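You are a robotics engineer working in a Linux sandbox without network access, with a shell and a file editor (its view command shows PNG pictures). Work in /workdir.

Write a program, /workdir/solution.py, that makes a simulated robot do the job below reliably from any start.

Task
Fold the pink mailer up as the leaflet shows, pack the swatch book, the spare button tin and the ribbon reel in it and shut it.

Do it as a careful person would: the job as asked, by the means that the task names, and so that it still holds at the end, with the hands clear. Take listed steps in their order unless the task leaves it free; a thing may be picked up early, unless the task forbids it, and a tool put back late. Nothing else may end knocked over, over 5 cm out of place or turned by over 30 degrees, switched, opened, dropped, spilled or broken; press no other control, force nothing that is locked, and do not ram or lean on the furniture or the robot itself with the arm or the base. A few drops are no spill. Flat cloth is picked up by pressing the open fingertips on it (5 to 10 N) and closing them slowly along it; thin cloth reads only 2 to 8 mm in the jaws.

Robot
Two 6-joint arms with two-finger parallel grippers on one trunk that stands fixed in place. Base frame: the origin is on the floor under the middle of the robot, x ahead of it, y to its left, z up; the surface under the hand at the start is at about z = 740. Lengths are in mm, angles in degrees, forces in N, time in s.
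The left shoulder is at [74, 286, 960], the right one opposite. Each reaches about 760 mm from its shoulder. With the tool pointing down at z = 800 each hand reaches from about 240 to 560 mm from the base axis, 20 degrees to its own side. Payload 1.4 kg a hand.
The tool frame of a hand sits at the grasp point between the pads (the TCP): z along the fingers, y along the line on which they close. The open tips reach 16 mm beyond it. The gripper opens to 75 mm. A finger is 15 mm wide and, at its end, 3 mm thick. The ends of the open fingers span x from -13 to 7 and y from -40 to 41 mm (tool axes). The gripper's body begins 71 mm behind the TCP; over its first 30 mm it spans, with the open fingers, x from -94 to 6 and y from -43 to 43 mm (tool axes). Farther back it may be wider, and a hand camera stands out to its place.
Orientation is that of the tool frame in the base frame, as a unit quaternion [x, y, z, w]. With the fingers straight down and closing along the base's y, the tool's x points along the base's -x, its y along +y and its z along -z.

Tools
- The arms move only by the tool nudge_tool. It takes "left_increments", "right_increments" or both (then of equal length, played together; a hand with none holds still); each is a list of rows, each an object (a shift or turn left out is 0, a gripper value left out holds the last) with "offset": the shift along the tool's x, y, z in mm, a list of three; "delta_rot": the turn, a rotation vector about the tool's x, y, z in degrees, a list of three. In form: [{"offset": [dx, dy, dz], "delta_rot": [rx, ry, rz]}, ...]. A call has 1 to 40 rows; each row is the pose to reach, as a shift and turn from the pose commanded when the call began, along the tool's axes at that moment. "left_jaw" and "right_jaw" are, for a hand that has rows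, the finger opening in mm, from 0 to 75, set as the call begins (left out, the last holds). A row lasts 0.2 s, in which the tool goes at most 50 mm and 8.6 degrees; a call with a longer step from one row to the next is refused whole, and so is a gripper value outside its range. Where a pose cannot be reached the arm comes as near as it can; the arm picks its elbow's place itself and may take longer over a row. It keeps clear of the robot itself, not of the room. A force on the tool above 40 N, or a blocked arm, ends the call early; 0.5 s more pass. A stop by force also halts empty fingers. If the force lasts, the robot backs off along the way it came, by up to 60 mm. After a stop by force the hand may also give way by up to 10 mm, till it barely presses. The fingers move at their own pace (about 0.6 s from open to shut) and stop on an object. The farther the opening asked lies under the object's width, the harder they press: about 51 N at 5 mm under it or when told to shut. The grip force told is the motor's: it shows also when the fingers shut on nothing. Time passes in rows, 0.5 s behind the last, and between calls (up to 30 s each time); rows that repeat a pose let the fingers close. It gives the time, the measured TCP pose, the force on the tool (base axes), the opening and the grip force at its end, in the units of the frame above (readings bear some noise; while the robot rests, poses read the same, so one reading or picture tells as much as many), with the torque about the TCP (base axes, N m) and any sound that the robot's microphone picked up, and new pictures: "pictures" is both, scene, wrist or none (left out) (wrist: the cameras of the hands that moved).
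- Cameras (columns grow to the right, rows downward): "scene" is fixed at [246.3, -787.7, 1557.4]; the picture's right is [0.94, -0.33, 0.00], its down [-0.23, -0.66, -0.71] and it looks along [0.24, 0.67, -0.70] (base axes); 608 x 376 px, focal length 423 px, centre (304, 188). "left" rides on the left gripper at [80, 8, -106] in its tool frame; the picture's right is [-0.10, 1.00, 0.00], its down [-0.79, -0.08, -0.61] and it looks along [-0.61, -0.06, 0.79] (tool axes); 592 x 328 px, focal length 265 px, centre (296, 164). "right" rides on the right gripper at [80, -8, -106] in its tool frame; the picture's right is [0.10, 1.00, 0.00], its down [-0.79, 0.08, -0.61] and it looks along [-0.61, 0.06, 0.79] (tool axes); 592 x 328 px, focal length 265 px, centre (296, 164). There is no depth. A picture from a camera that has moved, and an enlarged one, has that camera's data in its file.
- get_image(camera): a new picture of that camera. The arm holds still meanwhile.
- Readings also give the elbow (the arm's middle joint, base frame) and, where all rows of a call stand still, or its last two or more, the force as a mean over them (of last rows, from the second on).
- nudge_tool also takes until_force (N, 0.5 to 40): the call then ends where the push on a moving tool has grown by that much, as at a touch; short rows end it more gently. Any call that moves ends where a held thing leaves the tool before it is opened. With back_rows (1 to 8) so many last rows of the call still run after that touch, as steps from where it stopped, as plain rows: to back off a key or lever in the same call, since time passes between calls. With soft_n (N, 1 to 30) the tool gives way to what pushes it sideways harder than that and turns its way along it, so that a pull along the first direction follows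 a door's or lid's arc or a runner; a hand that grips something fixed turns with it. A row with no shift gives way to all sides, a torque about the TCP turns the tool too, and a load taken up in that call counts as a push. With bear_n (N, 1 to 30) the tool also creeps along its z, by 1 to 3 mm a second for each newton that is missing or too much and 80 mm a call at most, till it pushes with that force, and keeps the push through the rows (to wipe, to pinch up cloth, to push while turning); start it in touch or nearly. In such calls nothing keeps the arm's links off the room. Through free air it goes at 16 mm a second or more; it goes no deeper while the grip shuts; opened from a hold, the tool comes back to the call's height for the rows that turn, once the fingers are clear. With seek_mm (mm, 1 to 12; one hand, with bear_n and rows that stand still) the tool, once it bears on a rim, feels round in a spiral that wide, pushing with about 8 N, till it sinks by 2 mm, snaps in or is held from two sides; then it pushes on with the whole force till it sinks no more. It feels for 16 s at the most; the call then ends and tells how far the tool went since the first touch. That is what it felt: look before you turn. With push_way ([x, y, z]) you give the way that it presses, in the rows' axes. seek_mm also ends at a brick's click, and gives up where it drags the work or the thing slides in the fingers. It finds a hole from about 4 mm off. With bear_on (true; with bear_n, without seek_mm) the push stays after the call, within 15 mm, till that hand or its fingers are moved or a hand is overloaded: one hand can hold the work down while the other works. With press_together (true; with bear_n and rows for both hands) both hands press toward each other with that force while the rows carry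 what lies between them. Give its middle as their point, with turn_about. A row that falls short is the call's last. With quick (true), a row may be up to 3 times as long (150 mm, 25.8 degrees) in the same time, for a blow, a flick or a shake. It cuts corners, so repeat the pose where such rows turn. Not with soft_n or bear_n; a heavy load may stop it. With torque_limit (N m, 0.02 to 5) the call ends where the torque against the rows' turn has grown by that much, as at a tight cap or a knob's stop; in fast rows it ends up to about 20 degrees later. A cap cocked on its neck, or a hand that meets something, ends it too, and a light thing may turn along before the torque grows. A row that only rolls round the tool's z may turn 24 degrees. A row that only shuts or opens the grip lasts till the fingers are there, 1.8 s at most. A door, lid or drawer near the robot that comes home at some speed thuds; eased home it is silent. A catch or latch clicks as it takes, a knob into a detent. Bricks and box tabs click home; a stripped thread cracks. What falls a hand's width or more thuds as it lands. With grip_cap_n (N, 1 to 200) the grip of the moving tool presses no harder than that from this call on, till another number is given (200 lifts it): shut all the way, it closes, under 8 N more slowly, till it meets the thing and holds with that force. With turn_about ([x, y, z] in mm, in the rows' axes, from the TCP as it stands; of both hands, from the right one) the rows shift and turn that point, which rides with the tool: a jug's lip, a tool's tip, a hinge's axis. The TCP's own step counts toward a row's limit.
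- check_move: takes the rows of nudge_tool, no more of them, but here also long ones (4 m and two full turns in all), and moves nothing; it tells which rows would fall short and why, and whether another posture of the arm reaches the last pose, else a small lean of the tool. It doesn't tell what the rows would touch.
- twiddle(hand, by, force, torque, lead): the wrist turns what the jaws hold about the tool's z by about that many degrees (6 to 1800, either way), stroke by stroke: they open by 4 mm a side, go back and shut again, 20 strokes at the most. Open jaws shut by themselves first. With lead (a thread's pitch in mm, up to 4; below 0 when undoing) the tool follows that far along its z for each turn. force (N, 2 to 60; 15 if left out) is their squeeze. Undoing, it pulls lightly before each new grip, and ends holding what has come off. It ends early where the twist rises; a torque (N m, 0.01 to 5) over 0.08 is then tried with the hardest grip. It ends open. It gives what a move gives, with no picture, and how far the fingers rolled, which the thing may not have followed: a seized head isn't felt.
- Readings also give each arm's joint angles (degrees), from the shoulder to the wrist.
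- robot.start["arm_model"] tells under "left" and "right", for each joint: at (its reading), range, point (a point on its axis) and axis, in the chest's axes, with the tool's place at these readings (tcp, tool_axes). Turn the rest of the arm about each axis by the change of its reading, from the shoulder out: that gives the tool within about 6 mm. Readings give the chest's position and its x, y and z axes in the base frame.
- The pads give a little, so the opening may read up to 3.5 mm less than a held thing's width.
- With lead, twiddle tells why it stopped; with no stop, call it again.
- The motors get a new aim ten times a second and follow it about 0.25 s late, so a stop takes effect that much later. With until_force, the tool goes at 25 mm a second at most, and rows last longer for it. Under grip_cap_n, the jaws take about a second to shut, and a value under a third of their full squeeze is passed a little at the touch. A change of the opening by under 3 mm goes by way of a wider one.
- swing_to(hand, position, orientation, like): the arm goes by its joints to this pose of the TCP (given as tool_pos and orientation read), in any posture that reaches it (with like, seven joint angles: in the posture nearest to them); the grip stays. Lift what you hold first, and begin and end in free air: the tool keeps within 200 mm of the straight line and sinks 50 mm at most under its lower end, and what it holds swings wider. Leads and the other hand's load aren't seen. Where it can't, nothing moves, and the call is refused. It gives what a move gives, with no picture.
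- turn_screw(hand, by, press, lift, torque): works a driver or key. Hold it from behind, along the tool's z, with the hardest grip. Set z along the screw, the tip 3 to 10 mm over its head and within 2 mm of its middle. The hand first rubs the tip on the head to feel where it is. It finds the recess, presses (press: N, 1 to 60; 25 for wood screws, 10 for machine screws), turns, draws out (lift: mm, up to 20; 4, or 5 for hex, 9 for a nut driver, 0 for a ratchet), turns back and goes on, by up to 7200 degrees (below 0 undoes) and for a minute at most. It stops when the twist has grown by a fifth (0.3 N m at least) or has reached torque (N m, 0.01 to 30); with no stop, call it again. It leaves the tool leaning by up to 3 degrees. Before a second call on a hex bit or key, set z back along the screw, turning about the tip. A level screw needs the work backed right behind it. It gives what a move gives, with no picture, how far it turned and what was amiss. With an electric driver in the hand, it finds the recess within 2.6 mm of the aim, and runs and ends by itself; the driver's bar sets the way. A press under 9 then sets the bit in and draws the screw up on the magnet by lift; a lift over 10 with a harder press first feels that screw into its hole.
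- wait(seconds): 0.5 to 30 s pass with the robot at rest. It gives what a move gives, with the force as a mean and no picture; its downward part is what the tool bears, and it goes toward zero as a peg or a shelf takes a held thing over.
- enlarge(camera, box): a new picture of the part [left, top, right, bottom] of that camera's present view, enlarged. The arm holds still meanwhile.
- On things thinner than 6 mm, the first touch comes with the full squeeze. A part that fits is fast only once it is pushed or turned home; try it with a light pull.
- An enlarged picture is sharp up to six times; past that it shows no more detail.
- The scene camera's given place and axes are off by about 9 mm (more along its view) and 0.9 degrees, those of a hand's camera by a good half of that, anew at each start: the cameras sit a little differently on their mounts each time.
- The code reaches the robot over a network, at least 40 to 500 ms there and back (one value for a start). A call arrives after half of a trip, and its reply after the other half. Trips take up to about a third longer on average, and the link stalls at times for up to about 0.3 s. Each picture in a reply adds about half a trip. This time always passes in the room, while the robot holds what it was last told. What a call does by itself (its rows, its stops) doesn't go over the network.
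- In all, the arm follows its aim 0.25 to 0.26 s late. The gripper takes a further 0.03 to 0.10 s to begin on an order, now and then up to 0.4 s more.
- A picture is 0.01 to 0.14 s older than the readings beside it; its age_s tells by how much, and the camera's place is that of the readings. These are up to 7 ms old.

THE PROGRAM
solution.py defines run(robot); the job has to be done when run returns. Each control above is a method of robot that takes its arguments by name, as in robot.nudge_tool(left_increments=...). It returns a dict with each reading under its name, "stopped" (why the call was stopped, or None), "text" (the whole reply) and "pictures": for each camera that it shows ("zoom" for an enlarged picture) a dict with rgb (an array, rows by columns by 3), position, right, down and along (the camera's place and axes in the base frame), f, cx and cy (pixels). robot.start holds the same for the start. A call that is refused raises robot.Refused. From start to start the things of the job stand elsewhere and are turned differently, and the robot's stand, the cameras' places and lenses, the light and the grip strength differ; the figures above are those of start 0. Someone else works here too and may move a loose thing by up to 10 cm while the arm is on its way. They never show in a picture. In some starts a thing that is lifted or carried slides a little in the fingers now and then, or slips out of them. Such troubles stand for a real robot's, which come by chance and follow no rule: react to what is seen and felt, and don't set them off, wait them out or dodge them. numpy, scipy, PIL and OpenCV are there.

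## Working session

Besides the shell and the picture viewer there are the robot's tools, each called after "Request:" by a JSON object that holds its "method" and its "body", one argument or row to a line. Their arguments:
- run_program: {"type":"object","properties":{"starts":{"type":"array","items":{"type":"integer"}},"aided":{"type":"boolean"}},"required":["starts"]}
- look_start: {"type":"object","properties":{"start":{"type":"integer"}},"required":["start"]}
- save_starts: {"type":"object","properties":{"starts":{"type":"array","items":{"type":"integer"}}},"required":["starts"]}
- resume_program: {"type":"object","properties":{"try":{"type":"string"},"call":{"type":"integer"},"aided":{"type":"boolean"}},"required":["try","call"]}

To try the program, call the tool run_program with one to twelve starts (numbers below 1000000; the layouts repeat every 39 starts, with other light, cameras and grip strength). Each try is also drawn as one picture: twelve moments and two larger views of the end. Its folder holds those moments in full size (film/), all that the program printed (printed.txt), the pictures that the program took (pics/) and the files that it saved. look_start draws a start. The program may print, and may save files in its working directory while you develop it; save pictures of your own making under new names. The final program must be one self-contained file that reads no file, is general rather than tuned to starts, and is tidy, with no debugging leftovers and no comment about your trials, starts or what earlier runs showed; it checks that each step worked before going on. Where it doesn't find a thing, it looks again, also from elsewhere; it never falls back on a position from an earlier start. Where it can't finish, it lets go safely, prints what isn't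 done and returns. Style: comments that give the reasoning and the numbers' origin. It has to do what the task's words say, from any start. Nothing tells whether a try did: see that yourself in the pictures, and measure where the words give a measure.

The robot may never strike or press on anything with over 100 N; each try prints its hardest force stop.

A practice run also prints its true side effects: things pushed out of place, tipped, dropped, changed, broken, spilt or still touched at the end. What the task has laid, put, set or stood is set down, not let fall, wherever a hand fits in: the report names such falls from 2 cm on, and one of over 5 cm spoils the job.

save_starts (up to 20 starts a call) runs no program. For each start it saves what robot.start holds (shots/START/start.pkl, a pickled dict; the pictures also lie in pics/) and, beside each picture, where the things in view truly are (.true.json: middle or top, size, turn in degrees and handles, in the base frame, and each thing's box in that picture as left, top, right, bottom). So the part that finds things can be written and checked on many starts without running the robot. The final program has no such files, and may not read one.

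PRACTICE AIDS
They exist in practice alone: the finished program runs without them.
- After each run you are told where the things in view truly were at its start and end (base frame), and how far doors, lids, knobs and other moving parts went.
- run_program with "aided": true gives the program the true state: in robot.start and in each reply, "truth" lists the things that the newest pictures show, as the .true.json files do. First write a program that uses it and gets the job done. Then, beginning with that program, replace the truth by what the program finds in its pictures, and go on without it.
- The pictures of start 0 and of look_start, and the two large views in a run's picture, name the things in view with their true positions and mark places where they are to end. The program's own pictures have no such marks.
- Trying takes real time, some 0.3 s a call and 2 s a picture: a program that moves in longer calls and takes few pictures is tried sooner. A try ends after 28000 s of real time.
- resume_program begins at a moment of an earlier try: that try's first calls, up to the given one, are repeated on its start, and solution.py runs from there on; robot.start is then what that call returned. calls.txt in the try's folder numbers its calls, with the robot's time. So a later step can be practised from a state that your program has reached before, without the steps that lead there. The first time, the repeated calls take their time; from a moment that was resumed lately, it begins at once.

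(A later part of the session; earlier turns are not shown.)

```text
truly, parts that move: pink mailer right inner wall turns from 90 (shut) to 0 (open) degrees: 0 at the start, 0 to 110.8 on the way, 97 at the end; pink mailer right wall top turns from 90 (shut) to 0 (open) degrees: 0 at the start, 0 to 99.2 on the way, 82.4 at the end; pink mailer front wall turns from 90 (shut) to 0 (open) degrees: -0 at the start, -0 to 148.6 on the way, 89.3 at the end; pink mailer left front ear turns from 90 (shut) to 0 (open) degrees: -0 at the start, -32.4 to 172 on the way, 89.5 at the end; pink mailer right outer wall turns from 90 (shut) to 0 (open) degrees: -0 at the start, -0.2 to 90.4 on the way, 89.7 at the end; pink mailer right back ear turns from 90 (shut) to 0 (open) degrees: 0 at the start, -42.1 to 172 on the way, 89.5 at the end; pink mailer left outer wall turns from 90 (shut) to 0 (open) degrees: -0 at the start, -0.2 to 90.4 on the way, 89.7 at the end; pink mailer left wall top turns from 90 (shut) to 0 (open) degrees: 0 at the start, -0.1 to 99.4 on the way, 80.8 at the end
The mailer is folded, packed and shut.

start 236: the program ran to its end; ended at 1129 s after 543 calls; force stops 0; side effects: none; picture: runs/084_start236/film.png
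truly, at the start (base frame, mm): pink mailer middle [360.0, 117.0, 741.0], turned -78.0 degrees; swatch book middle [403.0, 454.0, 748.0], turned -42.0 degrees; pink mailer inside top [364.0, 118.0, 743.0], turned -78.0 degrees; spare button tin middle [284.0, -92.0, 748.0], turned -62.0 degrees; ribbon reel middle [473.0, -288.0, 748.0], turned 83.0 degrees; pink mailer right inner wall middle [402.0, -88.0, 741.0], turned to 0.0 degrees (shut 90.0, open 0.0); pink mailer right front ear middle [294.0, -15.0, 741.0], turned to -0.0 degrees (shut 90.0, open 0.0); pink mailer right wall top middle [394.0, -49.0, 741.0], turned to 0.0 degrees (shut 90.0, open 0.0); pink mailer right outer wall middle [386.0, -10.0, 741.0], turned to -0.0 degrees (shut 90.0, open 0.0); pink mailer left outer wall middle [333.0, 244.0, 741.0], turned to -0.0 degrees (shut 90.0, open 0.0); pink mailer left wall top middle [325.0, 283.0, 741.0], turned to 0.0 degrees (shut 90.0, open 0.0); pink mailer right back ear middle [473.0, 23.0, 741.0], turned to 0.0 degrees (shut 90.0, open 0.0); pink mailer left inner wall middle [317.0, 321.0, 741.0], turned to 0.0 degrees (shut 90.0, open 0.0); pink mailer left front ear middle [247.0, 211.0, 741.0], turned to -0.0 degrees (shut 90.0, open 0.0); pink mailer front wall middle [269.0, 98.0, 741.0], turned to -0.0 degrees (shut 90.0, open 0.0); pink mailer left back ear middle [426.0, 248.0, 741.0], turned to 0.0 degrees (shut 90.0, open 0.0)
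truly, at the end (base frame, mm): pink mailer right front ear middle [403.0, -132.0, 777.0], turned to 89.5 degrees (shut 90.0, open 0.0); pink mailer right wall top middle [427.0, -111.0, 815.0], turned to 80.3 degrees (shut 90.0, open 0.0); pink mailer right outer wall middle [429.0, -114.0, 778.0], turned to 89.7 degrees (shut 90.0, open 0.0); pink mailer right inner wall middle [425.0, -109.0, 780.0], turned to 99.0 degrees (shut 90.0, open 0.0); pink mailer right lid wing middle [423.0, -103.0, 785.0], turned to 91.2 degrees (shut 90.0, open 0.0); pink mailer front wall middle [326.0, -78.0, 778.0], turned to 89.3 degrees (shut 90.0, open 0.0); pink mailer tuck flap middle [328.0, -76.0, 777.0], turned to 88.3 degrees (shut 90.0, open 0.0); pink mailer lid middle [370.0, -42.0, 812.0], turned to 91.4 degrees (shut 90.0, open 0.0); pink mailer left wall top middle [312.0, 28.0, 815.0], turned to 81.7 degrees (shut 90.0, open 0.0); leaflet middle [693.0, -225.0, 873.0], turned -103.0 degrees; pink mailer left outer wall middle [310.0, 30.0, 778.0], turned to 89.7 degrees (shut 90.0, open 0.0); pink mailer left lid wing middle [319.0, 22.0, 785.0], turned to 90.9 degrees (shut 90.0, open 0.0); pink mailer left inner wall middle [315.0, 25.0, 780.0], turned to 97.7 degrees (shut 90.0, open 0.0); pink mailer back wall middle [413.0, -6.0, 778.0], turned to 91.0 degrees (shut 90.0, open 0.0)
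truly, parts that move: pink mailer right inner wall turns from 90 (shut) to 0 (open) degrees: 0 at the start, 0 to 109 on the way, 99 at the end; pink mailer right front ear turns from 90 (shut) to 0 (open) degrees: -0 at the start, -28.7 to 172 on the way, 89.5 at the end; pink mailer right wall top turns from 90 (shut) to 0 (open) degrees: 0 at the start, -0.1 to 92.4 on the way, 80.3 at the end; pink mailer right outer wall turns from 90 (shut) to 0 (open) degrees: -0 at the start, -0 to 90.4 on the way, 89.7 at the end; pink mailer left outer wall turns from 90 (shut) to 0 (open) degrees: -0 at the start, -0.1 to 90.3 on the way, 89.7 at the end; pink mailer left wall top turns from 90 (shut) to 0 (open) degrees: 0 at the start, 0 to 91.9 on the way, 81.7 at the end; pink mailer right back ear turns from 90 (shut) to 0 (open) degrees: 0 at the start, -30 to 172 on the way, 89.5 at the end; pink mailer left inner wall turns from 90 (shut) to 0 (open) degrees: 0 at the start, 0 to 100.8 on the way, 97.7 at the end
The mailer is folded, packed and shut.

start 240: the program ran to its end; ended at 1199 s after 527 calls; force stops 0; side effects: none; picture: runs/084_start240/film.png
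truly, at the start (base frame, mm): pink mailer middle [420.0, -69.0, 741.0], turned -56.0 degrees; swatch book middle [352.0, 321.0, 748.0], turned -46.0 degrees; pink mailer inside top [423.0, -67.0, 743.0], turned -56.0 degrees; spare button tin middle [318.0, -422.0, 748.0], turned 166.0 degrees; ribbon reel middle [492.0, -421.0, 748.0], turned 71.0 degrees; pink mailer right front ear middle [408.0, -216.0, 741.0], turned to -0.0 degrees (shut 90.0, open 0.0); pink mailer front wall middle [343.0, -121.0, 741.0], turned to -0.0 degrees (shut 90.0, open 0.0); pink mailer right outer wall middle [493.0, -177.0, 741.0], turned to -0.0 degrees (shut 90.0, open 0.0); pink mailer right wall top middle [515.0, -210.0, 741.0], turned to 0.0 degrees (shut 90.0, open 0.0); pink mailer right inner wall middle [537.0, -243.0, 741.0], turned to 0.0 degrees (shut 90.0, open 0.0); pink mailer left front ear middle [280.0, -25.0, 741.0], turned to -0.0 degrees (shut 90.0, open 0.0); pink mailer left inner wall middle [303.0, 104.0, 741.0], turned to 0.0 degrees (shut 90.0, open 0.0); pink mailer right back ear middle [560.0, -114.0, 741.0], turned to 0.0 degrees (shut 90.0, open 0.0); pink mailer left wall top middle [325.0, 72.0, 741.0], turned to 0.0 degrees (shut 90.0, open 0.0); pink mailer back wall middle [497.0, -17.0, 741.0], turned to -0.0 degrees (shut 90.0, open 0.0); pink mailer left outer wall middle [347.0, 38.0, 741.0], turned to -0.0 degrees (shut 90.0, open 0.0)
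truly, at the end (base frame, mm): pink mailer right wall top middle [411.0, -111.0, 815.0], turned to 84.7 degrees (shut 90.0, open 0.0); pink mailer right outer wall middle [413.0, -113.0, 778.0], turned to 89.6 degrees (shut 90.0, open 0.0); pink mailer right inner wall middle [409.0, -108.0, 779.0], turned to 94.8 degrees (shut 90.0, open 0.0); pink mailer right lid wing middle [407.0, -102.0, 785.0], turned to 92.3 degrees (shut 90.0, open 0.0); pink mailer front wall middle [310.0, -77.0, 778.0], turned to 89.3 degrees (shut 90.0, open 0.0); pink mailer tuck flap middle [312.0, -75.0, 777.0], turned to 88.3 degrees (shut 90.0, open 0.0); pink mailer lid middle [354.0, -41.0, 812.0], turned to 91.4 degrees (shut 90.0, open 0.0); pink mailer left wall top middle [297.0, 29.0, 815.0], turned to 81.3 degrees (shut 90.0, open 0.0); pink mailer left outer wall middle [295.0, 31.0, 778.0], turned to 89.7 degrees (shut 90.0, open 0.0); pink mailer left inner wall middle [299.0, 26.0, 780.0], turned to 98.1 degrees (shut 90.0, open 0.0); pink mailer left lid wing middle [304.0, 23.0, 785.0], turned to 92.6 degrees (shut 90.0, open 0.0); pink mailer back wall middle [397.0, -6.0, 778.0], turned to 91.0 degrees (shut 90.0, open 0.0)
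truly, parts that move: pink mailer right front ear turns from 90 (shut) to 0 (open) degrees: -0 at the start, -36 to 171.9 on the way, 89.5 at the end; pink mailer front wall turns from 90 (shut) to 0 (open) degrees: -0 at the start, -0 to 149.6 on the way, 89.3 at the end; pink mailer right outer wall turns from 90 (shut) to 0 (open) degrees: -0 at the start, -0.2 to 90.4 on the way, 89.6 at the end; pink mailer right wall top turns from 90 (shut) to 0 (open) degrees: 0 at the start, 0 to 99.1 on the way, 84.7 at the end; pink mailer right inner wall turns from 90 (shut) to 0 (open) degrees: 0 at the start, -0.1 to 98.7 on the way, 94.8 at the end; pink mailer left front ear turns from 90 (shut) to 0 (open) degrees: -0 at the start, -36 to 172 on the way, 89.5 at the end; pink mailer left inner wall turns from 90 (shut) to 0 (open) degrees: 0 at the start, 0 to 111 on the way, 98.1 at the end; pink mailer right back ear turns from 90 (shut) to 0 (open) degrees: 0 at the start, -40.5 to 172 on the way, 89.5 at the end
The mailer is folded, packed and shut.

start 254: the program ran to its end; ended at 1176 s after 531 calls; force stops 0; side effects: none; picture: runs/084_start254/film.png
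truly, at the start (base frame, mm): pink mailer middle [320.0, 1.0, 741.0], turned -88.0 degrees; swatch book middle [516.0, 305.0, 748.0], turned 72.0 degrees; pink mailer inside top [324.0, 1.0, 743.0], turned -88.0 degrees; spare button tin middle [236.0, -213.0, 748.0], turned -39.0 degrees; ribbon reel middle [472.0, -276.0, 748.0], turned -47.0 degrees; pink mailer right wall top middle [328.0, -169.0, 741.0], turned to 0.0 degrees (shut 90.0, open 0.0); pink mailer right outer wall middle [326.0, -129.0, 741.0], turned to -0.0 degrees (shut 90.0, open 0.0); pink mailer right inner wall middle [329.0, -208.0, 741.0], turned to 0.0 degrees (shut 90.0, open 0.0); pink mailer right front ear middle [234.0, -118.0, 741.0], turned to -0.0 degrees (shut 90.0, open 0.0); pink mailer left front ear middle [224.0, 112.0, 741.0], turned to -0.0 degrees (shut 90.0, open 0.0); pink mailer front wall middle [228.0, -3.0, 741.0], turned to 0.0 degrees (shut 90.0, open 0.0); pink mailer left outer wall middle [315.0, 131.0, 741.0], turned to -0.0 degrees (shut 90.0, open 0.0); pink mailer left wall top middle [313.0, 170.0, 741.0], turned to 0.0 degrees (shut 90.0, open 0.0); pink mailer right back ear middle [417.0, -110.0, 741.0], turned to 0.0 degrees (shut 90.0, open 0.0); pink mailer left inner wall middle [312.0, 210.0, 741.0], turned to 0.0 degrees (shut 90.0, open 0.0); pink mailer left back ear middle [407.0, 120.0, 741.0], turned to 0.0 degrees (shut 90.0, open 0.0)
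truly, at the end (base frame, mm): pink mailer middle [355.0, -41.0, 741.0], turned -50.0 degrees; pink mailer right wall top middle [413.0, -111.0, 815.0], turned to 81.1 degrees (shut 90.0, open 0.0); pink mailer right outer wall middle [415.0, -113.0, 778.0], turned to 89.7 degrees (shut 90.0, open 0.0); pink mailer right inner wall middle [410.0, -108.0, 780.0], turned to 98.3 degrees (shut 90.0, open 0.0); pink mailer right lid wing middle [408.0, -102.0, 785.0], turned to 92.0 degrees (shut 90.0, open 0.0); pink mailer front wall middle [311.0, -78.0, 778.0], turned to 89.3 degrees (shut 90.0, open 0.0); pink mailer tuck flap middle [313.0, -76.0, 777.0], turned to 88.3 degrees (shut 90.0, open 0.0); pink mailer lid middle [355.0, -41.0, 812.0], turned to 91.4 degrees (shut 90.0, open 0.0); leaflet middle [693.0, -320.0, 873.0], turned -83.0 degrees; pink mailer left wall top middle [297.0, 28.0, 815.0], turned to 81.8 degrees (shut 90.0, open 0.0); pink mailer left outer wall middle [294.0, 30.0, 778.0], turned to 89.7 degrees (shut 90.0, open 0.0); pink mailer left inner wall middle [299.0, 25.0, 780.0], turned to 97.5 degrees (shut 90.0, open 0.0); pink mailer left lid wing middle [304.0, 22.0, 785.0], turned to 91.8 degrees (shut 90.0, open 0.0); pink mailer back wall middle [397.0, -6.0, 778.0], turned to 91.0 degrees (shut 90.0, open 0.0)
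truly, parts that move: pink mailer right wall top turns from 90 (shut) to 0 (open) degrees: 0 at the start, -0.1 to 99.1 on the way, 81.1 at the end; pink mailer right outer wall turns from 90 (shut) to 0 (open) degrees: -0 at the start, -0.4 to 90.4 on the way, 89.7 at the end; pink mailer right inner wall turns from 90 (shut) to 0 (open) degrees: 0 at the start, 0 to 110.3 on the way, 98.3 at the end; pink mailer right front ear turns from 90 (shut) to 0 (open) degrees: -0 at the start, -32.1 to 172 on the way, 89.5 at the end; pink mailer left front ear turns from 90 (shut) to 0 (open) degrees: -0 at the start, -32.1 to 172 on the way, 89.5 at the end; pink mailer front wall turns from 90 (shut) to 0 (open) degrees: 0 at the start, 0 to 148.5 on the way, 89.3 at the end; pink mailer left outer wall turns from 90 (shut) to 0 (open) degrees: -0 at the start, -0.2 to 90.4 on the way, 89.7 at the end; pink mailer left wall top turns from 90 (shut) to 0 (open) degrees: 0 at the start, 0 to 99.3 on the way, 81.8 at the end
The mailer is folded, packed and shut.

start 260: the program ran to its end; ended at 1122 s after 522 calls; force stops 0; side effects: none; picture: runs/084_start260/film.png
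truly, at the start (base frame, mm): pink mailer middle [421.0, 25.0, 741.0], turned -100.0 degrees; swatch book middle [326.0, 299.0, 748.0], turned -29.0 degrees; pink mailer inside top [425.0, 24.0, 743.0], turned -100.0 degrees; spare button tin middle [329.0, -436.0, 748.0], turned 43.0 degrees; ribbon reel middle [519.0, -372.0, 748.0], turned -119.0 degrees; pink mailer front wall middle [329.0, 41.0, 741.0], turned to 0.0 degrees (shut 90.0, open 0.0); pink mailer right inner wall middle [384.0, -181.0, 741.0], turned to 0.0 degrees (shut 90.0, open 0.0); pink mailer left front ear middle [351.0, 154.0, 741.0], turned to -0.0 degrees (shut 90.0, open 0.0); pink mailer right wall top middle [391.0, -142.0, 741.0], turned to 0.0 degrees (shut 90.0, open 0.0); pink mailer right outer wall middle [398.0, -103.0, 741.0], turned to -0.0 degrees (shut 90.0, open 0.0); pink mailer right front ear middle [310.0, -72.0, 741.0], turned to -0.0 degrees (shut 90.0, open 0.0); pink mailer left outer wall middle [443.0, 153.0, 741.0], turned to -0.0 degrees (shut 90.0, open 0.0); pink mailer left wall top middle [450.0, 192.0, 741.0], turned to 0.0 degrees (shut 90.0, open 0.0); pink mailer right back ear middle [490.0, -105.0, 741.0], turned to 0.0 degrees (shut 90.0, open 0.0); pink mailer left inner wall middle [457.0, 231.0, 741.0], turned to 0.0 degrees (shut 90.0, open 0.0); pink mailer back wall middle [512.0, 8.0, 741.0], turned to -0.0 degrees (shut 90.0, open 0.0)
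truly, at the end (base frame, mm): pink mailer middle [356.0, -36.0, 741.0], turned -50.0 degrees; pink mailer right front ear middle [391.0, -125.0, 777.0], turned to 89.5 degrees (shut 90.0, open 0.0); pink mailer right wall top middle [415.0, -105.0, 815.0], turned to 80.5 degrees (shut 90.0, open 0.0); pink mailer right outer wall middle [417.0, -107.0, 778.0], turned to 89.7 degrees (shut 90.0, open 0.0); pink mailer right inner wall middle [412.0, -102.0, 780.0], turned to 98.9 degrees (shut 90.0, open 0.0); pink mailer right lid wing middle [410.0, -97.0, 785.0], turned to 91.5 degrees (shut 90.0, open 0.0); pink mailer front wall middle [313.0, -73.0, 778.0], turned to 89.3 degrees (shut 90.0, open 0.0); pink mailer tuck flap middle [315.0, -71.0, 777.0], turned to 88.3 degrees (shut 90.0, open 0.0); pink mailer lid middle [356.0, -36.0, 812.0], turned to 91.4 degrees (shut 90.0, open 0.0); pink mailer left wall top middle [298.0, 32.0, 815.0], turned to 82.3 degrees (shut 90.0, open 0.0); pink mailer left outer wall middle [296.0, 35.0, 778.0], turned to 89.7 degrees (shut 90.0, open 0.0); pink mailer left lid wing middle [305.0, 27.0, 785.0], turned to 91.8 degrees (shut 90.0, open 0.0); pink mailer left inner wall middle [300.0, 30.0, 779.0], turned to 97.1 degrees (shut 90.0, open 0.0); pink mailer back wall middle [399.0, 0.0, 778.0], turned to 91.0 degrees (shut 90.0, open 0.0)
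truly, parts that move: pink mailer front wall turns from 90 (shut) to 0 (open) degrees: 0 at the start, 0 to 148.5 on the way, 89.3 at the end; pink mailer right inner wall turns from 90 (shut) to 0 (open) degrees: 0 at the start, -0.1 to 110.1 on the way, 98.9 at the end; pink mailer left front ear turns from 90 (shut) to 0 (open) degrees: -0 at the start, -31.9 to 172 on the way, 89.5 at the end; pink mailer right wall top turns from 90 (shut) to 0 (open) degrees: 0 at the start, 0 to 99.1 on the way, 80.5 at the end; pink mailer right outer wall turns from 90 (shut) to 0 (open) degrees: -0 at the start, -0.1 to 90.4 on the way, 89.7 at the end; pink mailer right front ear turns from 90 (shut) to 0 (open) degrees: -0 at the start, -31.9 to 170.5 on the way, 89.5 at the end; pink mailer left outer wall turns from 90 (shut) to 0 (open) degrees: -0 at the start, -0.2 to 90.4 on the way, 89.7 at the end; pink mailer left wall top turns from 90 (shut) to 0 (open) degrees: 0 at the start, -0.1 to 99.2 on the way, 82.3 at the end
The mailer is folded, packed and shut.

start 275: the program ran to its end; ended at 1120 s after 543 calls; force stops 0; side effects: none; picture: runs/084_start275/film.png
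truly, at the start (base frame, mm): pink mailer middle [360.0, 117.0, 741.0], turned -78.0 degrees; swatch book middle [403.0, 454.0, 748.0], turned -42.0 degrees; pink mailer inside top [364.0, 118.0, 743.0], turned -78.0 degrees; spare button tin middle [284.0, -92.0, 748.0], turned -62.0 degrees; ribbon reel middle [473.0, -288.0, 748.0], turned 83.0 degrees; pink mailer left outer wall middle [333.0, 244.0, 741.0], turned to -0.0 degrees (shut 90.0, open 0.0); pink mailer left wall top middle [325.0, 283.0, 741.0], turned to 0.0 degrees (shut 90.0, open 0.0); pink mailer right front ear middle [294.0, -15.0, 741.0], turned to -0.0 degrees (shut 90.0, open 0.0); pink mailer right inner wall middle [402.0, -88.0, 741.0], turned to 0.0 degrees (shut 90.0, open 0.0); pink mailer right wall top middle [394.0, -49.0, 741.0], turned to 0.0 degrees (shut 90.0, open 0.0); pink mailer left front ear middle [247.0, 211.0, 741.0], turned to -0.0 degrees (shut 90.0, open 0.0); pink mailer left back ear middle [426.0, 248.0, 741.0], turned to 0.0 degrees (shut 90.0, open 0.0); pink mailer left inner wall middle [317.0, 321.0, 741.0], turned to 0.0 degrees (shut 90.0, open 0.0); pink mailer right outer wall middle [386.0, -10.0, 741.0], turned to -0.0 degrees (shut 90.0, open 0.0); pink mailer front wall middle [269.0, 98.0, 741.0], turned to -0.0 degrees (shut 90.0, open 0.0); pink mailer back wall middle [451.0, 136.0, 741.0], turned to -0.0 degrees (shut 90.0, open 0.0)
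truly, at the end (base frame, mm): pink mailer right wall top middle [422.0, -109.0, 815.0], turned to 83.4 degrees (shut 90.0, open 0.0); pink mailer right outer wall middle [424.0, -111.0, 778.0], turned to 89.7 degrees (shut 90.0, open 0.0); pink mailer right inner wall middle [419.0, -106.0, 779.0], turned to 96.0 degrees (shut 90.0, open 0.0); pink mailer right lid wing middle [418.0, -101.0, 785.0], turned to 91.5 degrees (shut 90.0, open 0.0); pink mailer front wall middle [321.0, -74.0, 778.0], turned to 89.3 degrees (shut 90.0, open 0.0); pink mailer tuck flap middle [323.0, -72.0, 777.0], turned to 88.3 degrees (shut 90.0, open 0.0); pink mailer lid middle [365.0, -38.0, 812.0], turned to 91.4 degrees (shut 90.0, open 0.0); pink mailer left wall top middle [309.0, 32.0, 815.0], turned to 80.6 degrees (shut 90.0, open 0.0); pink mailer left outer wall middle [307.0, 34.0, 778.0], turned to 89.7 degrees (shut 90.0, open 0.0); pink mailer left lid wing middle [316.0, 26.0, 785.0], turned to 91.2 degrees (shut 90.0, open 0.0); pink mailer left inner wall middle [311.0, 29.0, 780.0], turned to 98.8 degrees (shut 90.0, open 0.0); leaflet middle [693.0, -225.0, 873.0], turned -103.0 degrees; pink mailer back wall middle [409.0, -4.0, 778.0], turned to 91.0 degrees (shut 90.0, open 0.0)
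truly, parts that move: pink mailer left outer wall turns from 90 (shut) to 0 (open) degrees: -0 at the start, -0 to 90.3 on the way, 89.7 at the end; pink mailer left wall top turns from 90 (shut) to 0 (open) degrees: 0 at the start, 0 to 98.6 on the way, 80.6 at the end; pink mailer right front ear turns from 90 (shut) to 0 (open) degrees: -0 at the start, -29.8 to 172 on the way, 89.5 at the end; pink mailer right inner wall turns from 90 (shut) to 0 (open) degrees: 0 at the start, 0 to 104 on the way, 96 at the end; pink mailer right wall top turns from 90 (shut) to 0 (open) degrees: 0 at the start, -0.1 to 98.7 on the way, 83.4 at the end; pink mailer left front ear turns from 90 (shut) to 0 (open) degrees: -0 at the start, -29.8 to 169.6 on the way, 89.5 at the end; pink mailer left back ear turns from 90 (shut) to 0 (open) degrees: 0 at the start, -34.2 to 172 on the way, 89.5 at the end; pink mailer left inner wall turns from 90 (shut) to 0 (open) degrees: 0 at the start, 0 to 111 on the way, 98.8 at the end
The mailer is folded, packed and shut.

start 290: the program ran to its end; ended at 1225 s after 518 calls; force stops 0; side effects: none; picture: runs/084_start290/film.png
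truly, at the start (base frame, mm): pink mailer middle [442.0, 132.0, 741.0], turned -78.0 degrees; swatch book middle [348.0, 433.0, 748.0], turned 154.0 degrees; pink mailer inside top [446.0, 132.0, 743.0], turned -78.0 degrees; spare button tin middle [393.0, -122.0, 748.0], turned -169.0 degrees; ribbon reel middle [376.0, -256.0, 748.0], turned -157.0 degrees; pink mailer left front ear middle [329.0, 225.0, 741.0], turned to -0.0 degrees (shut 90.0, open 0.0); pink mailer left wall top middle [407.0, 298.0, 741.0], turned to 0.0 degrees (shut 90.0, open 0.0); pink mailer left outer wall middle [416.0, 259.0, 741.0], turned to -0.0 degrees (shut 90.0, open 0.0); pink mailer left inner wall middle [399.0, 336.0, 741.0], turned to 0.0 degrees (shut 90.0, open 0.0); pink mailer front wall middle [352.0, 112.0, 741.0], turned to -0.0 degrees (shut 90.0, open 0.0); pink mailer right front ear middle [377.0, 0.0, 741.0], turned to -0.0 degrees (shut 90.0, open 0.0); pink mailer left back ear middle [508.0, 263.0, 741.0], turned to 0.0 degrees (shut 90.0, open 0.0); pink mailer back wall middle [534.0, 151.0, 741.0], turned to -0.0 degrees (shut 90.0, open 0.0); pink mailer right wall top middle [478.0, -35.0, 741.0], turned to 0.0 degrees (shut 90.0, open 0.0); pink mailer right outer wall middle [469.0, 4.0, 741.0], turned to -0.0 degrees (shut 90.0, open 0.0); pink mailer right inner wall middle [486.0, -73.0, 741.0], turned to 0.0 degrees (shut 90.0, open 0.0)
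truly, at the end (base frame, mm): pink mailer right front ear middle [388.0, -127.0, 777.0], turned to 89.5 degrees (shut 90.0, open 0.0); pink mailer right wall top middle [413.0, -107.0, 815.0], turned to 83.5 degrees (shut 90.0, open 0.0); pink mailer right outer wall middle [415.0, -109.0, 778.0], turned to 89.7 degrees (shut 90.0, open 0.0); pink mailer right inner wall middle [410.0, -104.0, 779.0], turned to 95.9 degrees (shut 90.0, open 0.0); pink mailer right lid wing middle [408.0, -98.0, 785.0], turned to 92.3 degrees (shut 90.0, open 0.0); pink mailer front wall middle [311.0, -73.0, 778.0], turned to 89.3 degrees (shut 90.0, open 0.0); pink mailer tuck flap middle [314.0, -72.0, 777.0], turned to 88.3 degrees (shut 90.0, open 0.0); pink mailer lid middle [355.0, -37.0, 812.0], turned to 91.4 degrees (shut 90.0, open 0.0); pink mailer left wall top middle [298.0, 32.0, 815.0], turned to 82.1 degrees (shut 90.0, open 0.0); pink mailer left outer wall middle [296.0, 35.0, 778.0], turned to 89.7 degrees (shut 90.0, open 0.0); pink mailer left inner wall middle [300.0, 29.0, 780.0], turned to 97.3 degrees (shut 90.0, open 0.0); pink mailer left lid wing middle [305.0, 26.0, 785.0], turned to 92.3 degrees (shut 90.0, open 0.0); pink mailer back wall middle [398.0, -2.0, 778.0], turned to 91.0 degrees (shut 90.0, open 0.0)
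truly, parts that move: pink mailer left front ear turns from 90 (shut) to 0 (open) degrees: -0 at the start, -38.2 to 171.1 on the way, 89.5 at the end; pink mailer left wall top turns from 90 (shut) to 0 (open) degrees: 0 at the start, -0.2 to 97.7 on the way, 82.1 at the end; pink mailer left outer wall turns from 90 (shut) to 0 (open) degrees: -0 at the start, -0 to 90.4 on the way, 89.7 at the end; pink mailer left inner wall turns from 90 (shut) to 0 (open) degrees: 0 at the start, 0 to 109.9 on the way, 97.3 at the end; pink mailer front wall turns from 90 (shut) to 0 (open) degrees: -0 at the start, -0 to 150.1 on the way, 89.3 at the end; pink mailer right front ear turns from 90 (shut) to 0 (open) degrees: -0 at the start, -38.2 to 172 on the way, 89.5 at the end; pink mailer left back ear turns from 90 (shut) to 0 (open) degrees: 0 at the start, -36.7 to 172 on the way, 89.5 at the end; pink mailer back wall turns from 90 (shut) to 0 (open) degrees: -0 at the start, -0 to 151 on the way, 91 at the end
The mailer is folded, packed and shut.

start 1007: the program ran to its end; ended at 1145 s after 498 calls; force stops 0; side effects: none; picture: runs/084_start1007/film.png
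truly, at the start (base frame, mm): pink mailer middle [468.0, 211.0, 741.0], turned -12.0 degrees; swatch book middle [341.0, 574.0, 748.0], turned 33.0 degrees; pink mailer inside top [469.0, 215.0, 743.0], turned -12.0 degrees; spare button tin middle [546.0, -160.0, 748.0], turned 21.0 degrees; ribbon reel middle [323.0, -21.0, 748.0], turned 93.0 degrees; pink mailer left lid wing middle [400.0, 414.0, 741.0], turned to 0.0 degrees (shut 90.0, open 0.0); pink mailer left back ear middle [375.0, 325.0, 741.0], turned to 0.0 degrees (shut 90.0, open 0.0); pink mailer left wall top middle [302.0, 247.0, 741.0], turned to 0.0 degrees (shut 90.0, open 0.0); pink mailer left outer wall middle [341.0, 238.0, 741.0], turned to -0.0 degrees (shut 90.0, open 0.0); pink mailer left inner wall middle [264.0, 255.0, 741.0], turned to 0.0 degrees (shut 90.0, open 0.0); pink mailer lid middle [507.0, 391.0, 741.0], turned to -0.0 degrees (shut 90.0, open 0.0); pink mailer back wall middle [488.0, 302.0, 741.0], turned to -0.0 degrees (shut 90.0, open 0.0); pink mailer left front ear middle [337.0, 146.0, 741.0], turned to -0.0 degrees (shut 90.0, open 0.0); pink mailer tuck flap middle [526.0, 477.0, 741.0], turned to -0.0 degrees (shut 90.0, open 0.0); pink mailer front wall middle [449.0, 120.0, 741.0], turned to 0.0 degrees (shut 90.0, open 0.0); pink mailer right lid wing middle [614.0, 368.0, 741.0], turned to 0.0 degrees (shut 90.0, open 0.0)
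truly, at the end (base frame, mm): pink mailer middle [361.0, -41.0, 741.0], turned -50.0 degrees; pink mailer right wall top middle [419.0, -111.0, 815.0], turned to 83.4 degrees (shut 90.0, open 0.0); pink mailer right outer wall middle [421.0, -113.0, 778.0], turned to 89.7 degrees (shut 90.0, open 0.0); pink mailer right inner wall middle [417.0, -108.0, 779.0], turned to 96.0 degrees (shut 90.0, open 0.0); pink mailer front wall middle [318.0, -78.0, 778.0], turned to 89.2 degrees (shut 90.0, open 0.0); pink mailer tuck flap middle [320.0, -76.0, 777.0], turned to 88.3 degrees (shut 90.0, open 0.0); pink mailer lid middle [362.0, -41.0, 812.0], turned to 91.4 degrees (shut 90.0, open 0.0); pink mailer left wall top middle [304.0, 28.0, 815.0], turned to 83.2 degrees (shut 90.0, open 0.0); pink mailer left outer wall middle [301.0, 30.0, 778.0], turned to 89.7 degrees (shut 90.0, open 0.0); pink mailer left inner wall middle [306.0, 25.0, 779.0], turned to 96.2 degrees (shut 90.0, open 0.0); pink mailer left lid wing middle [311.0, 22.0, 785.0], turned to 92.4 degrees (shut 90.0, open 0.0); pink mailer back wall middle [404.0, -6.0, 778.0], turned to 91.0 degrees (shut 90.0, open 0.0)
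truly, parts that move: pink mailer left lid wing turns from 90 (shut) to 0 (open) degrees: 0 at the start, 0 to 172 on the way, 92.4 at the end; pink mailer left back ear turns from 90 (shut) to 0 (open) degrees: 0 at the start, -51.9 to 172 on the way, 89.5 at the end; pink mailer left wall top turns from 90 (shut) to 0 (open) degrees: 0 at the start, -0.1 to 99.3 on the way, 83.2 at the end; pink mailer left outer wall turns from 90 (shut) to 0 (open) degrees: -0 at the start, -0.2 to 90.3 on the way, 89.7 at the end; pink mailer left inner wall turns from 90 (shut) to 0 (open) degrees: 0 at the start, 0 to 104.2 on the way, 96.2 at the end; pink mailer lid turns from 90 (shut) to 0 (open) degrees: -0 at the start, -5.8 to 91.4 on the way, 91.4 at the end; pink mailer back wall turns from 90 (shut) to 0 (open) degrees: -0 at the start, -0 to 153.4 on the way, 91 at the end; pink mailer left front ear turns from 90 (shut) to 0 (open) degrees: -0 at the start, -27.9 to 172 on the way, 89.5 at the end
The mailer is folded, packed and shut.

start 4021: the program ran to its end; ended at 1179 s after 559 calls; force stops 0; side effects: none; picture: runs/084_start4021/film.png
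truly, at the start (base frame, mm): pink mailer middle [354.0, -69.0, 741.0], turned -75.0 degrees; swatch book middle [309.0, 319.0, 748.0], turned -56.0 degrees; pink mailer inside top [358.0, -68.0, 743.0], turned -75.0 degrees; spare button tin middle [376.0, -366.0, 748.0], turned 28.0 degrees; ribbon reel middle [568.0, -219.0, 748.0], turned 117.0 degrees; pink mailer right front ear middle [296.0, -205.0, 741.0], turned to -0.0 degrees (shut 90.0, open 0.0); pink mailer left front ear middle [235.0, 17.0, 741.0], turned to -0.0 degrees (shut 90.0, open 0.0); pink mailer left outer wall middle [320.0, 56.0, 741.0], turned to -0.0 degrees (shut 90.0, open 0.0); pink mailer right outer wall middle [389.0, -195.0, 741.0], turned to -0.0 degrees (shut 90.0, open 0.0); pink mailer left wall top middle [309.0, 94.0, 741.0], turned to 0.0 degrees (shut 90.0, open 0.0); pink mailer right wall top middle [399.0, -233.0, 741.0], turned to 0.0 degrees (shut 90.0, open 0.0); pink mailer left inner wall middle [299.0, 132.0, 741.0], turned to 0.0 degrees (shut 90.0, open 0.0); pink mailer right inner wall middle [410.0, -271.0, 741.0], turned to 0.0 degrees (shut 90.0, open 0.0); pink mailer front wall middle [265.0, -94.0, 741.0], turned to -0.0 degrees (shut 90.0, open 0.0); pink mailer left back ear middle [412.0, 66.0, 741.0], turned to 0.0 degrees (shut 90.0, open 0.0); pink mailer right back ear middle [473.0, -156.0, 741.0], turned to 0.0 degrees (shut 90.0, open 0.0)
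truly, at the end (base frame, mm): pink mailer right wall top middle [405.0, -118.0, 815.0], turned to 81.7 degrees (shut 90.0, open 0.0); pink mailer right outer wall middle [407.0, -121.0, 778.0], turned to 89.7 degrees (shut 90.0, open 0.0); pink mailer right inner wall middle [403.0, -115.0, 780.0], turned to 97.7 degrees (shut 90.0, open 0.0); pink mailer right lid wing middle [401.0, -110.0, 785.0], turned to 91.2 degrees (shut 90.0, open 0.0); pink mailer front wall middle [305.0, -82.0, 778.0], turned to 89.4 degrees (shut 90.0, open 0.0); pink mailer tuck flap middle [307.0, -81.0, 777.0], turned to 88.2 degrees (shut 90.0, open 0.0); pink mailer lid middle [350.0, -47.0, 812.0], turned to 91.4 degrees (shut 90.0, open 0.0); pink mailer left wall top middle [294.0, 24.0, 815.0], turned to 81.8 degrees (shut 90.0, open 0.0); pink mailer left outer wall middle [292.0, 26.0, 778.0], turned to 89.7 degrees (shut 90.0, open 0.0); pink mailer left inner wall middle [296.0, 21.0, 780.0], turned to 97.6 degrees (shut 90.0, open 0.0); pink mailer left lid wing middle [301.0, 18.0, 785.0], turned to 91.7 degrees (shut 90.0, open 0.0); leaflet middle [724.0, -399.0, 873.0], turned -88.0 degrees; pink mailer back wall middle [393.0, -13.0, 778.0], turned to 91.0 degrees (shut 90.0, open 0.0)
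truly, parts that move: pink mailer right front ear turns from 90 (shut) to 0 (open) degrees: -0 at the start, -37 to 172 on the way, 89.5 at the end; pink mailer left front ear turns from 90 (shut) to 0 (open) degrees: -0 at the start, -37 to 170.9 on the way, 89.5 at the end; pink mailer left outer wall turns from 90 (shut) to 0 (open) degrees: -0 at the start, -0 to 90.4 on the way, 89.7 at the end; pink mailer right outer wall turns from 90 (shut) to 0 (open) degrees: -0 at the start, -0.3 to 90.4 on the way, 89.7 at the end; pink mailer left wall top turns from 90 (shut) to 0 (open) degrees: 0 at the start, 0 to 98.7 on the way, 81.8 at the end; pink mailer right wall top turns from 90 (shut) to 0 (open) degrees: 0 at the start, 0 to 98.7 on the way, 81.7 at the end; pink mailer left inner wall turns from 90 (shut) to 0 (open) degrees: 0 at the start, 0 to 109.6 on the way, 97.6 at the end; pink mailer right inner wall turns from 90 (shut) to 0 (open) degrees: 0 at the start, -0.1 to 109.5 on the way, 97.7 at the end
The mailer is folded, packed and shut.

start 77777: the program ran to its end; ended at 1198 s after 516 calls; force stops 0; side effects: none; picture: runs/084_start77777/film.png
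truly, at the start (base frame, mm): pink mailer middle [421.0, 38.0, 741.0], turned -71.0 degrees; swatch book middle [475.0, 311.0, 748.0], turned -41.0 degrees; pink mailer inside top [425.0, 39.0, 743.0], turned -71.0 degrees; spare button tin middle [312.0, -234.0, 748.0], turned -13.0 degrees; ribbon reel middle [398.0, -268.0, 748.0], turned -17.0 degrees; pink mailer left front ear middle [298.0, 118.0, 741.0], turned to -0.0 degrees (shut 90.0, open 0.0); pink mailer left outer wall middle [380.0, 161.0, 741.0], turned to -0.0 degrees (shut 90.0, open 0.0); pink mailer left wall top middle [367.0, 199.0, 741.0], turned to 0.0 degrees (shut 90.0, open 0.0); pink mailer front wall middle [333.0, 8.0, 741.0], turned to -0.0 degrees (shut 90.0, open 0.0); pink mailer right front ear middle [371.0, -101.0, 741.0], turned to -0.0 degrees (shut 90.0, open 0.0); pink mailer left inner wall middle [355.0, 236.0, 741.0], turned to 0.0 degrees (shut 90.0, open 0.0); pink mailer left back ear middle [472.0, 176.0, 741.0], turned to 0.0 degrees (shut 90.0, open 0.0); pink mailer right outer wall middle [463.0, -86.0, 741.0], turned to -0.0 degrees (shut 90.0, open 0.0); pink mailer right wall top middle [475.0, -123.0, 741.0], turned to 0.0 degrees (shut 90.0, open 0.0); pink mailer back wall middle [510.0, 67.0, 741.0], turned to -0.0 degrees (shut 90.0, open 0.0); pink mailer right inner wall middle [488.0, -161.0, 741.0], turned to 0.0 degrees (shut 90.0, open 0.0)
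truly, at the end (base frame, mm): pink mailer right front ear middle [389.0, -133.0, 777.0], turned to 89.5 degrees (shut 90.0, open 0.0); pink mailer right wall top middle [414.0, -113.0, 815.0], turned to 82.6 degrees (shut 90.0, open 0.0); pink mailer right outer wall middle [416.0, -115.0, 778.0], turned to 89.7 degrees (shut 90.0, open 0.0); pink mailer right inner wall middle [412.0, -110.0, 779.0], turned to 96.8 degrees (shut 90.0, open 0.0); pink mailer right lid wing middle [410.0, -104.0, 785.0], turned to 92.4 degrees (shut 90.0, open 0.0); pink mailer front wall middle [313.0, -79.0, 778.0], turned to 89.3 degrees (shut 90.0, open 0.0); pink mailer tuck flap middle [315.0, -77.0, 777.0], turned to 88.3 degrees (shut 90.0, open 0.0); pink mailer lid middle [357.0, -43.0, 812.0], turned to 91.4 degrees (shut 90.0, open 0.0); pink mailer left wall top middle [300.0, 27.0, 815.0], turned to 81.0 degrees (shut 90.0, open 0.0); pink mailer left outer wall middle [298.0, 30.0, 778.0], turned to 89.7 degrees (shut 90.0, open 0.0); pink mailer left inner wall middle [303.0, 24.0, 780.0], turned to 98.4 degrees (shut 90.0, open 0.0); pink mailer left lid wing middle [308.0, 21.0, 785.0], turned to 92.4 degrees (shut 90.0, open 0.0); pink mailer back wall middle [401.0, -8.0, 778.0], turned to 91.0 degrees (shut 90.0, open 0.0)
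truly, parts that move: pink mailer left front ear turns from 90 (shut) to 0 (open) degrees: -0 at the start, -39.9 to 172 on the way, 89.5 at the end; pink mailer left outer wall turns from 90 (shut) to 0 (open) degrees: -0 at the start, -0.3 to 90.4 on the way, 89.7 at the end; pink mailer left wall top turns from 90 (shut) to 0 (open) degrees: 0 at the start, -0.1 to 99.1 on the way, 81 at the end; pink mailer front wall turns from 90 (shut) to 0 (open) degrees: -0 at the start, -0 to 150.6 on the way, 89.3 at the end; pink mailer right front ear turns from 90 (shut) to 0 (open) degrees: -0 at the start, -39.9 to 171.6 on the way, 89.5 at the end; pink mailer left inner wall turns from 90 (shut) to 0 (open) degrees: 0 at the start, -0.1 to 111.4 on the way, 98.4 at the end; pink mailer left back ear turns from 90 (shut) to 0 (open) degrees: 0 at the start, -48.1 to 172 on the way, 89.5 at the end; pink mailer right outer wall turns from 90 (shut) to 0 (open) degrees: -0 at the start, -0.2 to 90.3 on the way, 89.7 at the end
The mailer is folded, packed and shut.
```

```bash
cd /workdir; cmp solution.py bak/final_v3.py && echo same; python3 dev/mont.py 084_ 9,7,1 6 0.45; ls -la dev/a.png; cat dev/mont.py
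```

```text
same
-rw-r--r-- 1 agent agent 2199128 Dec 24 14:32 dev/a.png
# mont.py run k,k,.. cols scale : k-th last zoom picture of each start
import sys,glob,cv2,numpy as np
run,ks,cols,sc=sys.argv[1],[int(k) for k in sys.argv[2].split(',')],int(sys.argv[3]),float(sys.argv[4]);ims=[]
for d in sorted(glob.glob(f'/workdir/runs/{run}*')):
    z=sorted(glob.glob(d+'/pics/*_zoom.png'))
    for k in ks:
        f=z[-k] if k>0 else sorted(glob.glob(d+'/film/*.png'))[k-1]
        im=cv2.resize(cv2.imread(f),(int(592*sc),int(328*sc)),interpolation=cv2.INTER_AREA);cv2.putText(im,d.split('start')[-1]+' '+f.split('/')[-1][:-4],(3,12),0,.4,(0,255,255));ims.append(im)
ims+=[ims[0]*0]*(-len(ims)%cols)
cv2.imwrite('/workdir/dev/a.png',np.vstack([np.hstack(ims[i:i+cols]) for i in range(0,len(ims),cols)]))
```

View /workdir/dev/a.png

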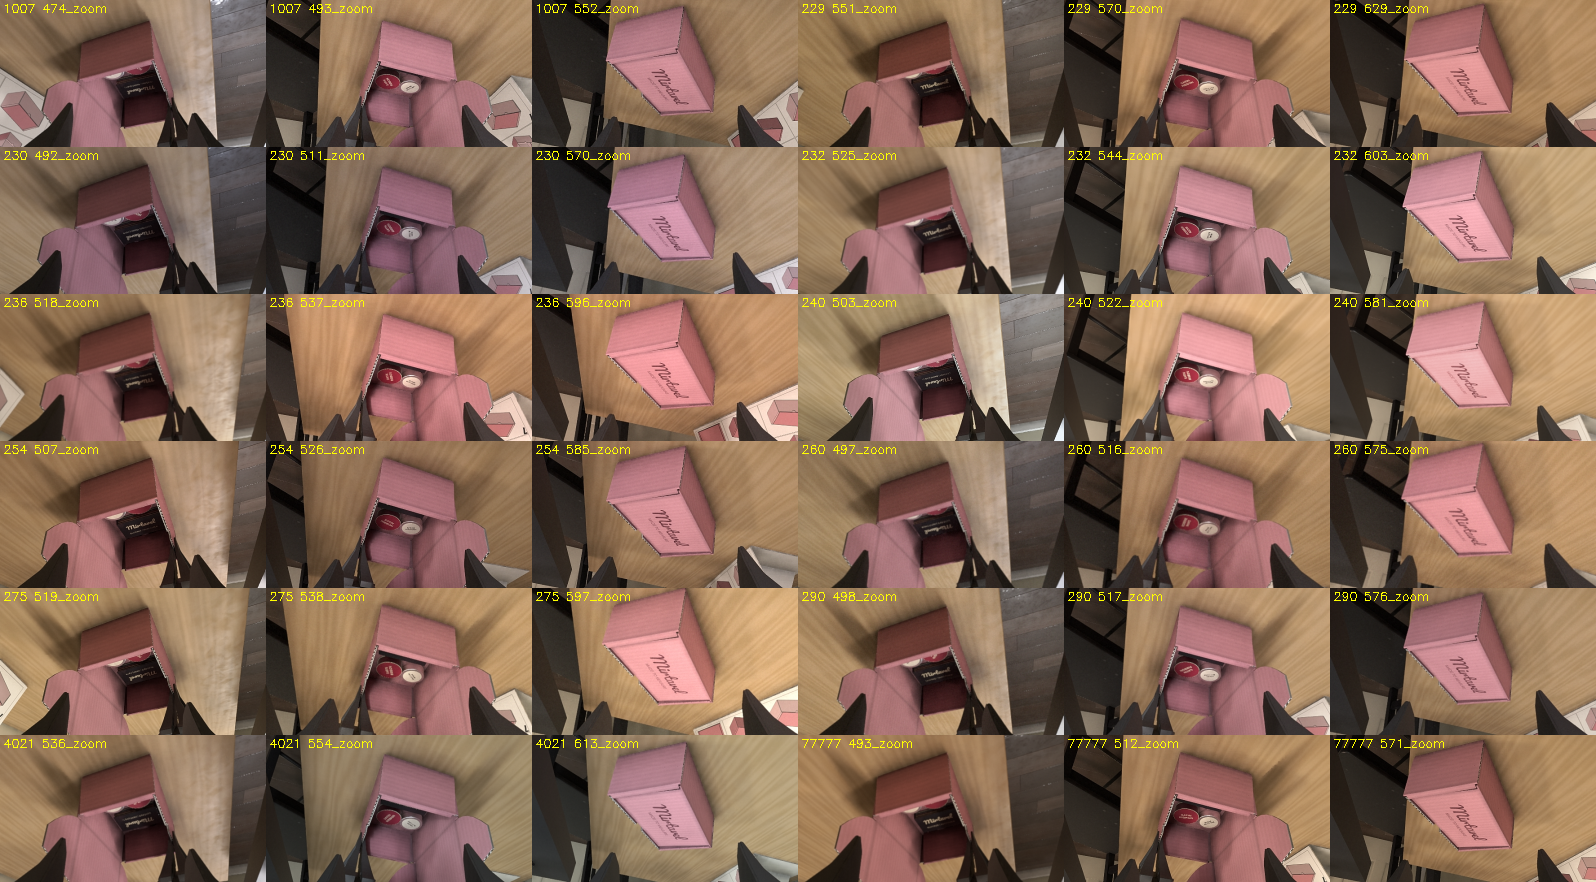

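```bash
cd /workdir; for d in runs/084_*; do echo "== $d $(wc -l < $d/calls.txt) calls"; cat $d/printed.txt | head -20; done; ls runs/084_*229*; grep -n "print(" solution.py
```

```text
== runs/084_start1007 498 calls
The mailer is folded, packed and shut.
== runs/084_start229 575 calls
The mailer is folded, packed and shut.
== runs/084_start230 518 calls
The mailer is folded, packed and shut.
== runs/084_start232 549 calls
The mailer is folded, packed and shut.
== runs/084_start236 543 calls
The mailer is folded, packed and shut.
== runs/084_start240 527 calls
The mailer is folded, packed and shut.
== runs/084_start254 531 calls
The mailer is folded, packed and shut.
== runs/084_start260 522 calls
The mailer is folded, packed and shut.
== runs/084_start275 543 calls
The mailer is folded, packed and shut.
== runs/084_start290 518 calls
The mailer is folded, packed and shut.
== runs/084_start4021 559 calls
The mailer is folded, packed and shut.
== runs/084_start77777 516 calls
The mailer is folded, packed and shut.
calls.txt
film
film.png
pics
printed.txt
solution.py
2270:            print(f"Stopped, because {trouble}. Not done:", "; ".join(name for name, _ in steps[number:]))
2272:    print("The mailer is folded, packed and shut.")
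```

```bash
cd /workdir; for d in runs/084_*; do echo "== $d: $(grep -ciE 'left the|slip|thud|blocked' $d/calls.txt)"; grep -iE 'left the|slip|thud|blocked' $d/calls.txt | cut -c1-220 | head -5; done; head -c 1200 runs/084_*229*/calls.txt
```

```text
== runs/084_start1007: 0
== runs/084_start229: 0
== runs/084_start230: 0
== runs/084_start232: 0
== runs/084_start236: 0
== runs/084_start240: 0
== runs/084_start254: 0
== runs/084_start260: 0
== runs/084_start275: 0
== runs/084_start290: 0
== runs/084_start4021: 0
== runs/084_start77777: 0
1 4.2 s nudge_tool
2 8.8 s nudge_tool
3 10.9 s nudge_tool
4 11.0 s get_image
5 13.5 s nudge_tool
6 13.6 s get_image
7 18.9 s nudge_tool
8 19.0 s get_image
9 23.1 s nudge_tool
10 23.2 s get_image
11 25.3 s nudge_tool
12 25.4 s get_image
13 27.7 s nudge_tool
14 27.8 s get_image
15 29.9 s nudge_tool
16 30.0 s get_image
17 32.5 s nudge_tool
18 32.6 s get_image
19 37.9 s nudge_tool
20 38.0 s get_image
21 42.1 s nudge_tool
22 42.2 s get_image
23 44.3 s nudge_tool
24 44.4 s get_image
25 46.7 s nudge_tool
26 46.8 s get_image
27 55.0 s nudge_tool
28 55.1 s get_image
29 61.8 s nudge_tool
30 61.9 s get_image
31 65.8 s nudge_tool
32 65.9 s get_image
33 70.4 s nudge_tool
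34 70.5 s get_image
35 76.4 s nudge_tool
36 76.5 s get_image
37 78.6 s nudge_tool
38 78.8 s get_image
39 85.5 s nudge_tool
40 85.6 s get_image
41 91.8 s nudge_tool
42 92.0 s get_image
43 94.7 s nudge_tool
44 94.8 s get_image
45 101.3 s nudge_tool
46 101.4 s get_image
47 106.3 s nudge_tool
48 106.4 s get_image
49 110.1 s nudge_tool
50 110.2 s get_image
51 111.7 s nudge_tool
52 114.5 s nudge_tool
53 122.2 s nudge_tool
54 122.3 s get_image
55 129.0 s nudge_tool
56 129.1 s get_image
57 132.6 s nudge_tool
58 132.7 s get_image
59 139
```

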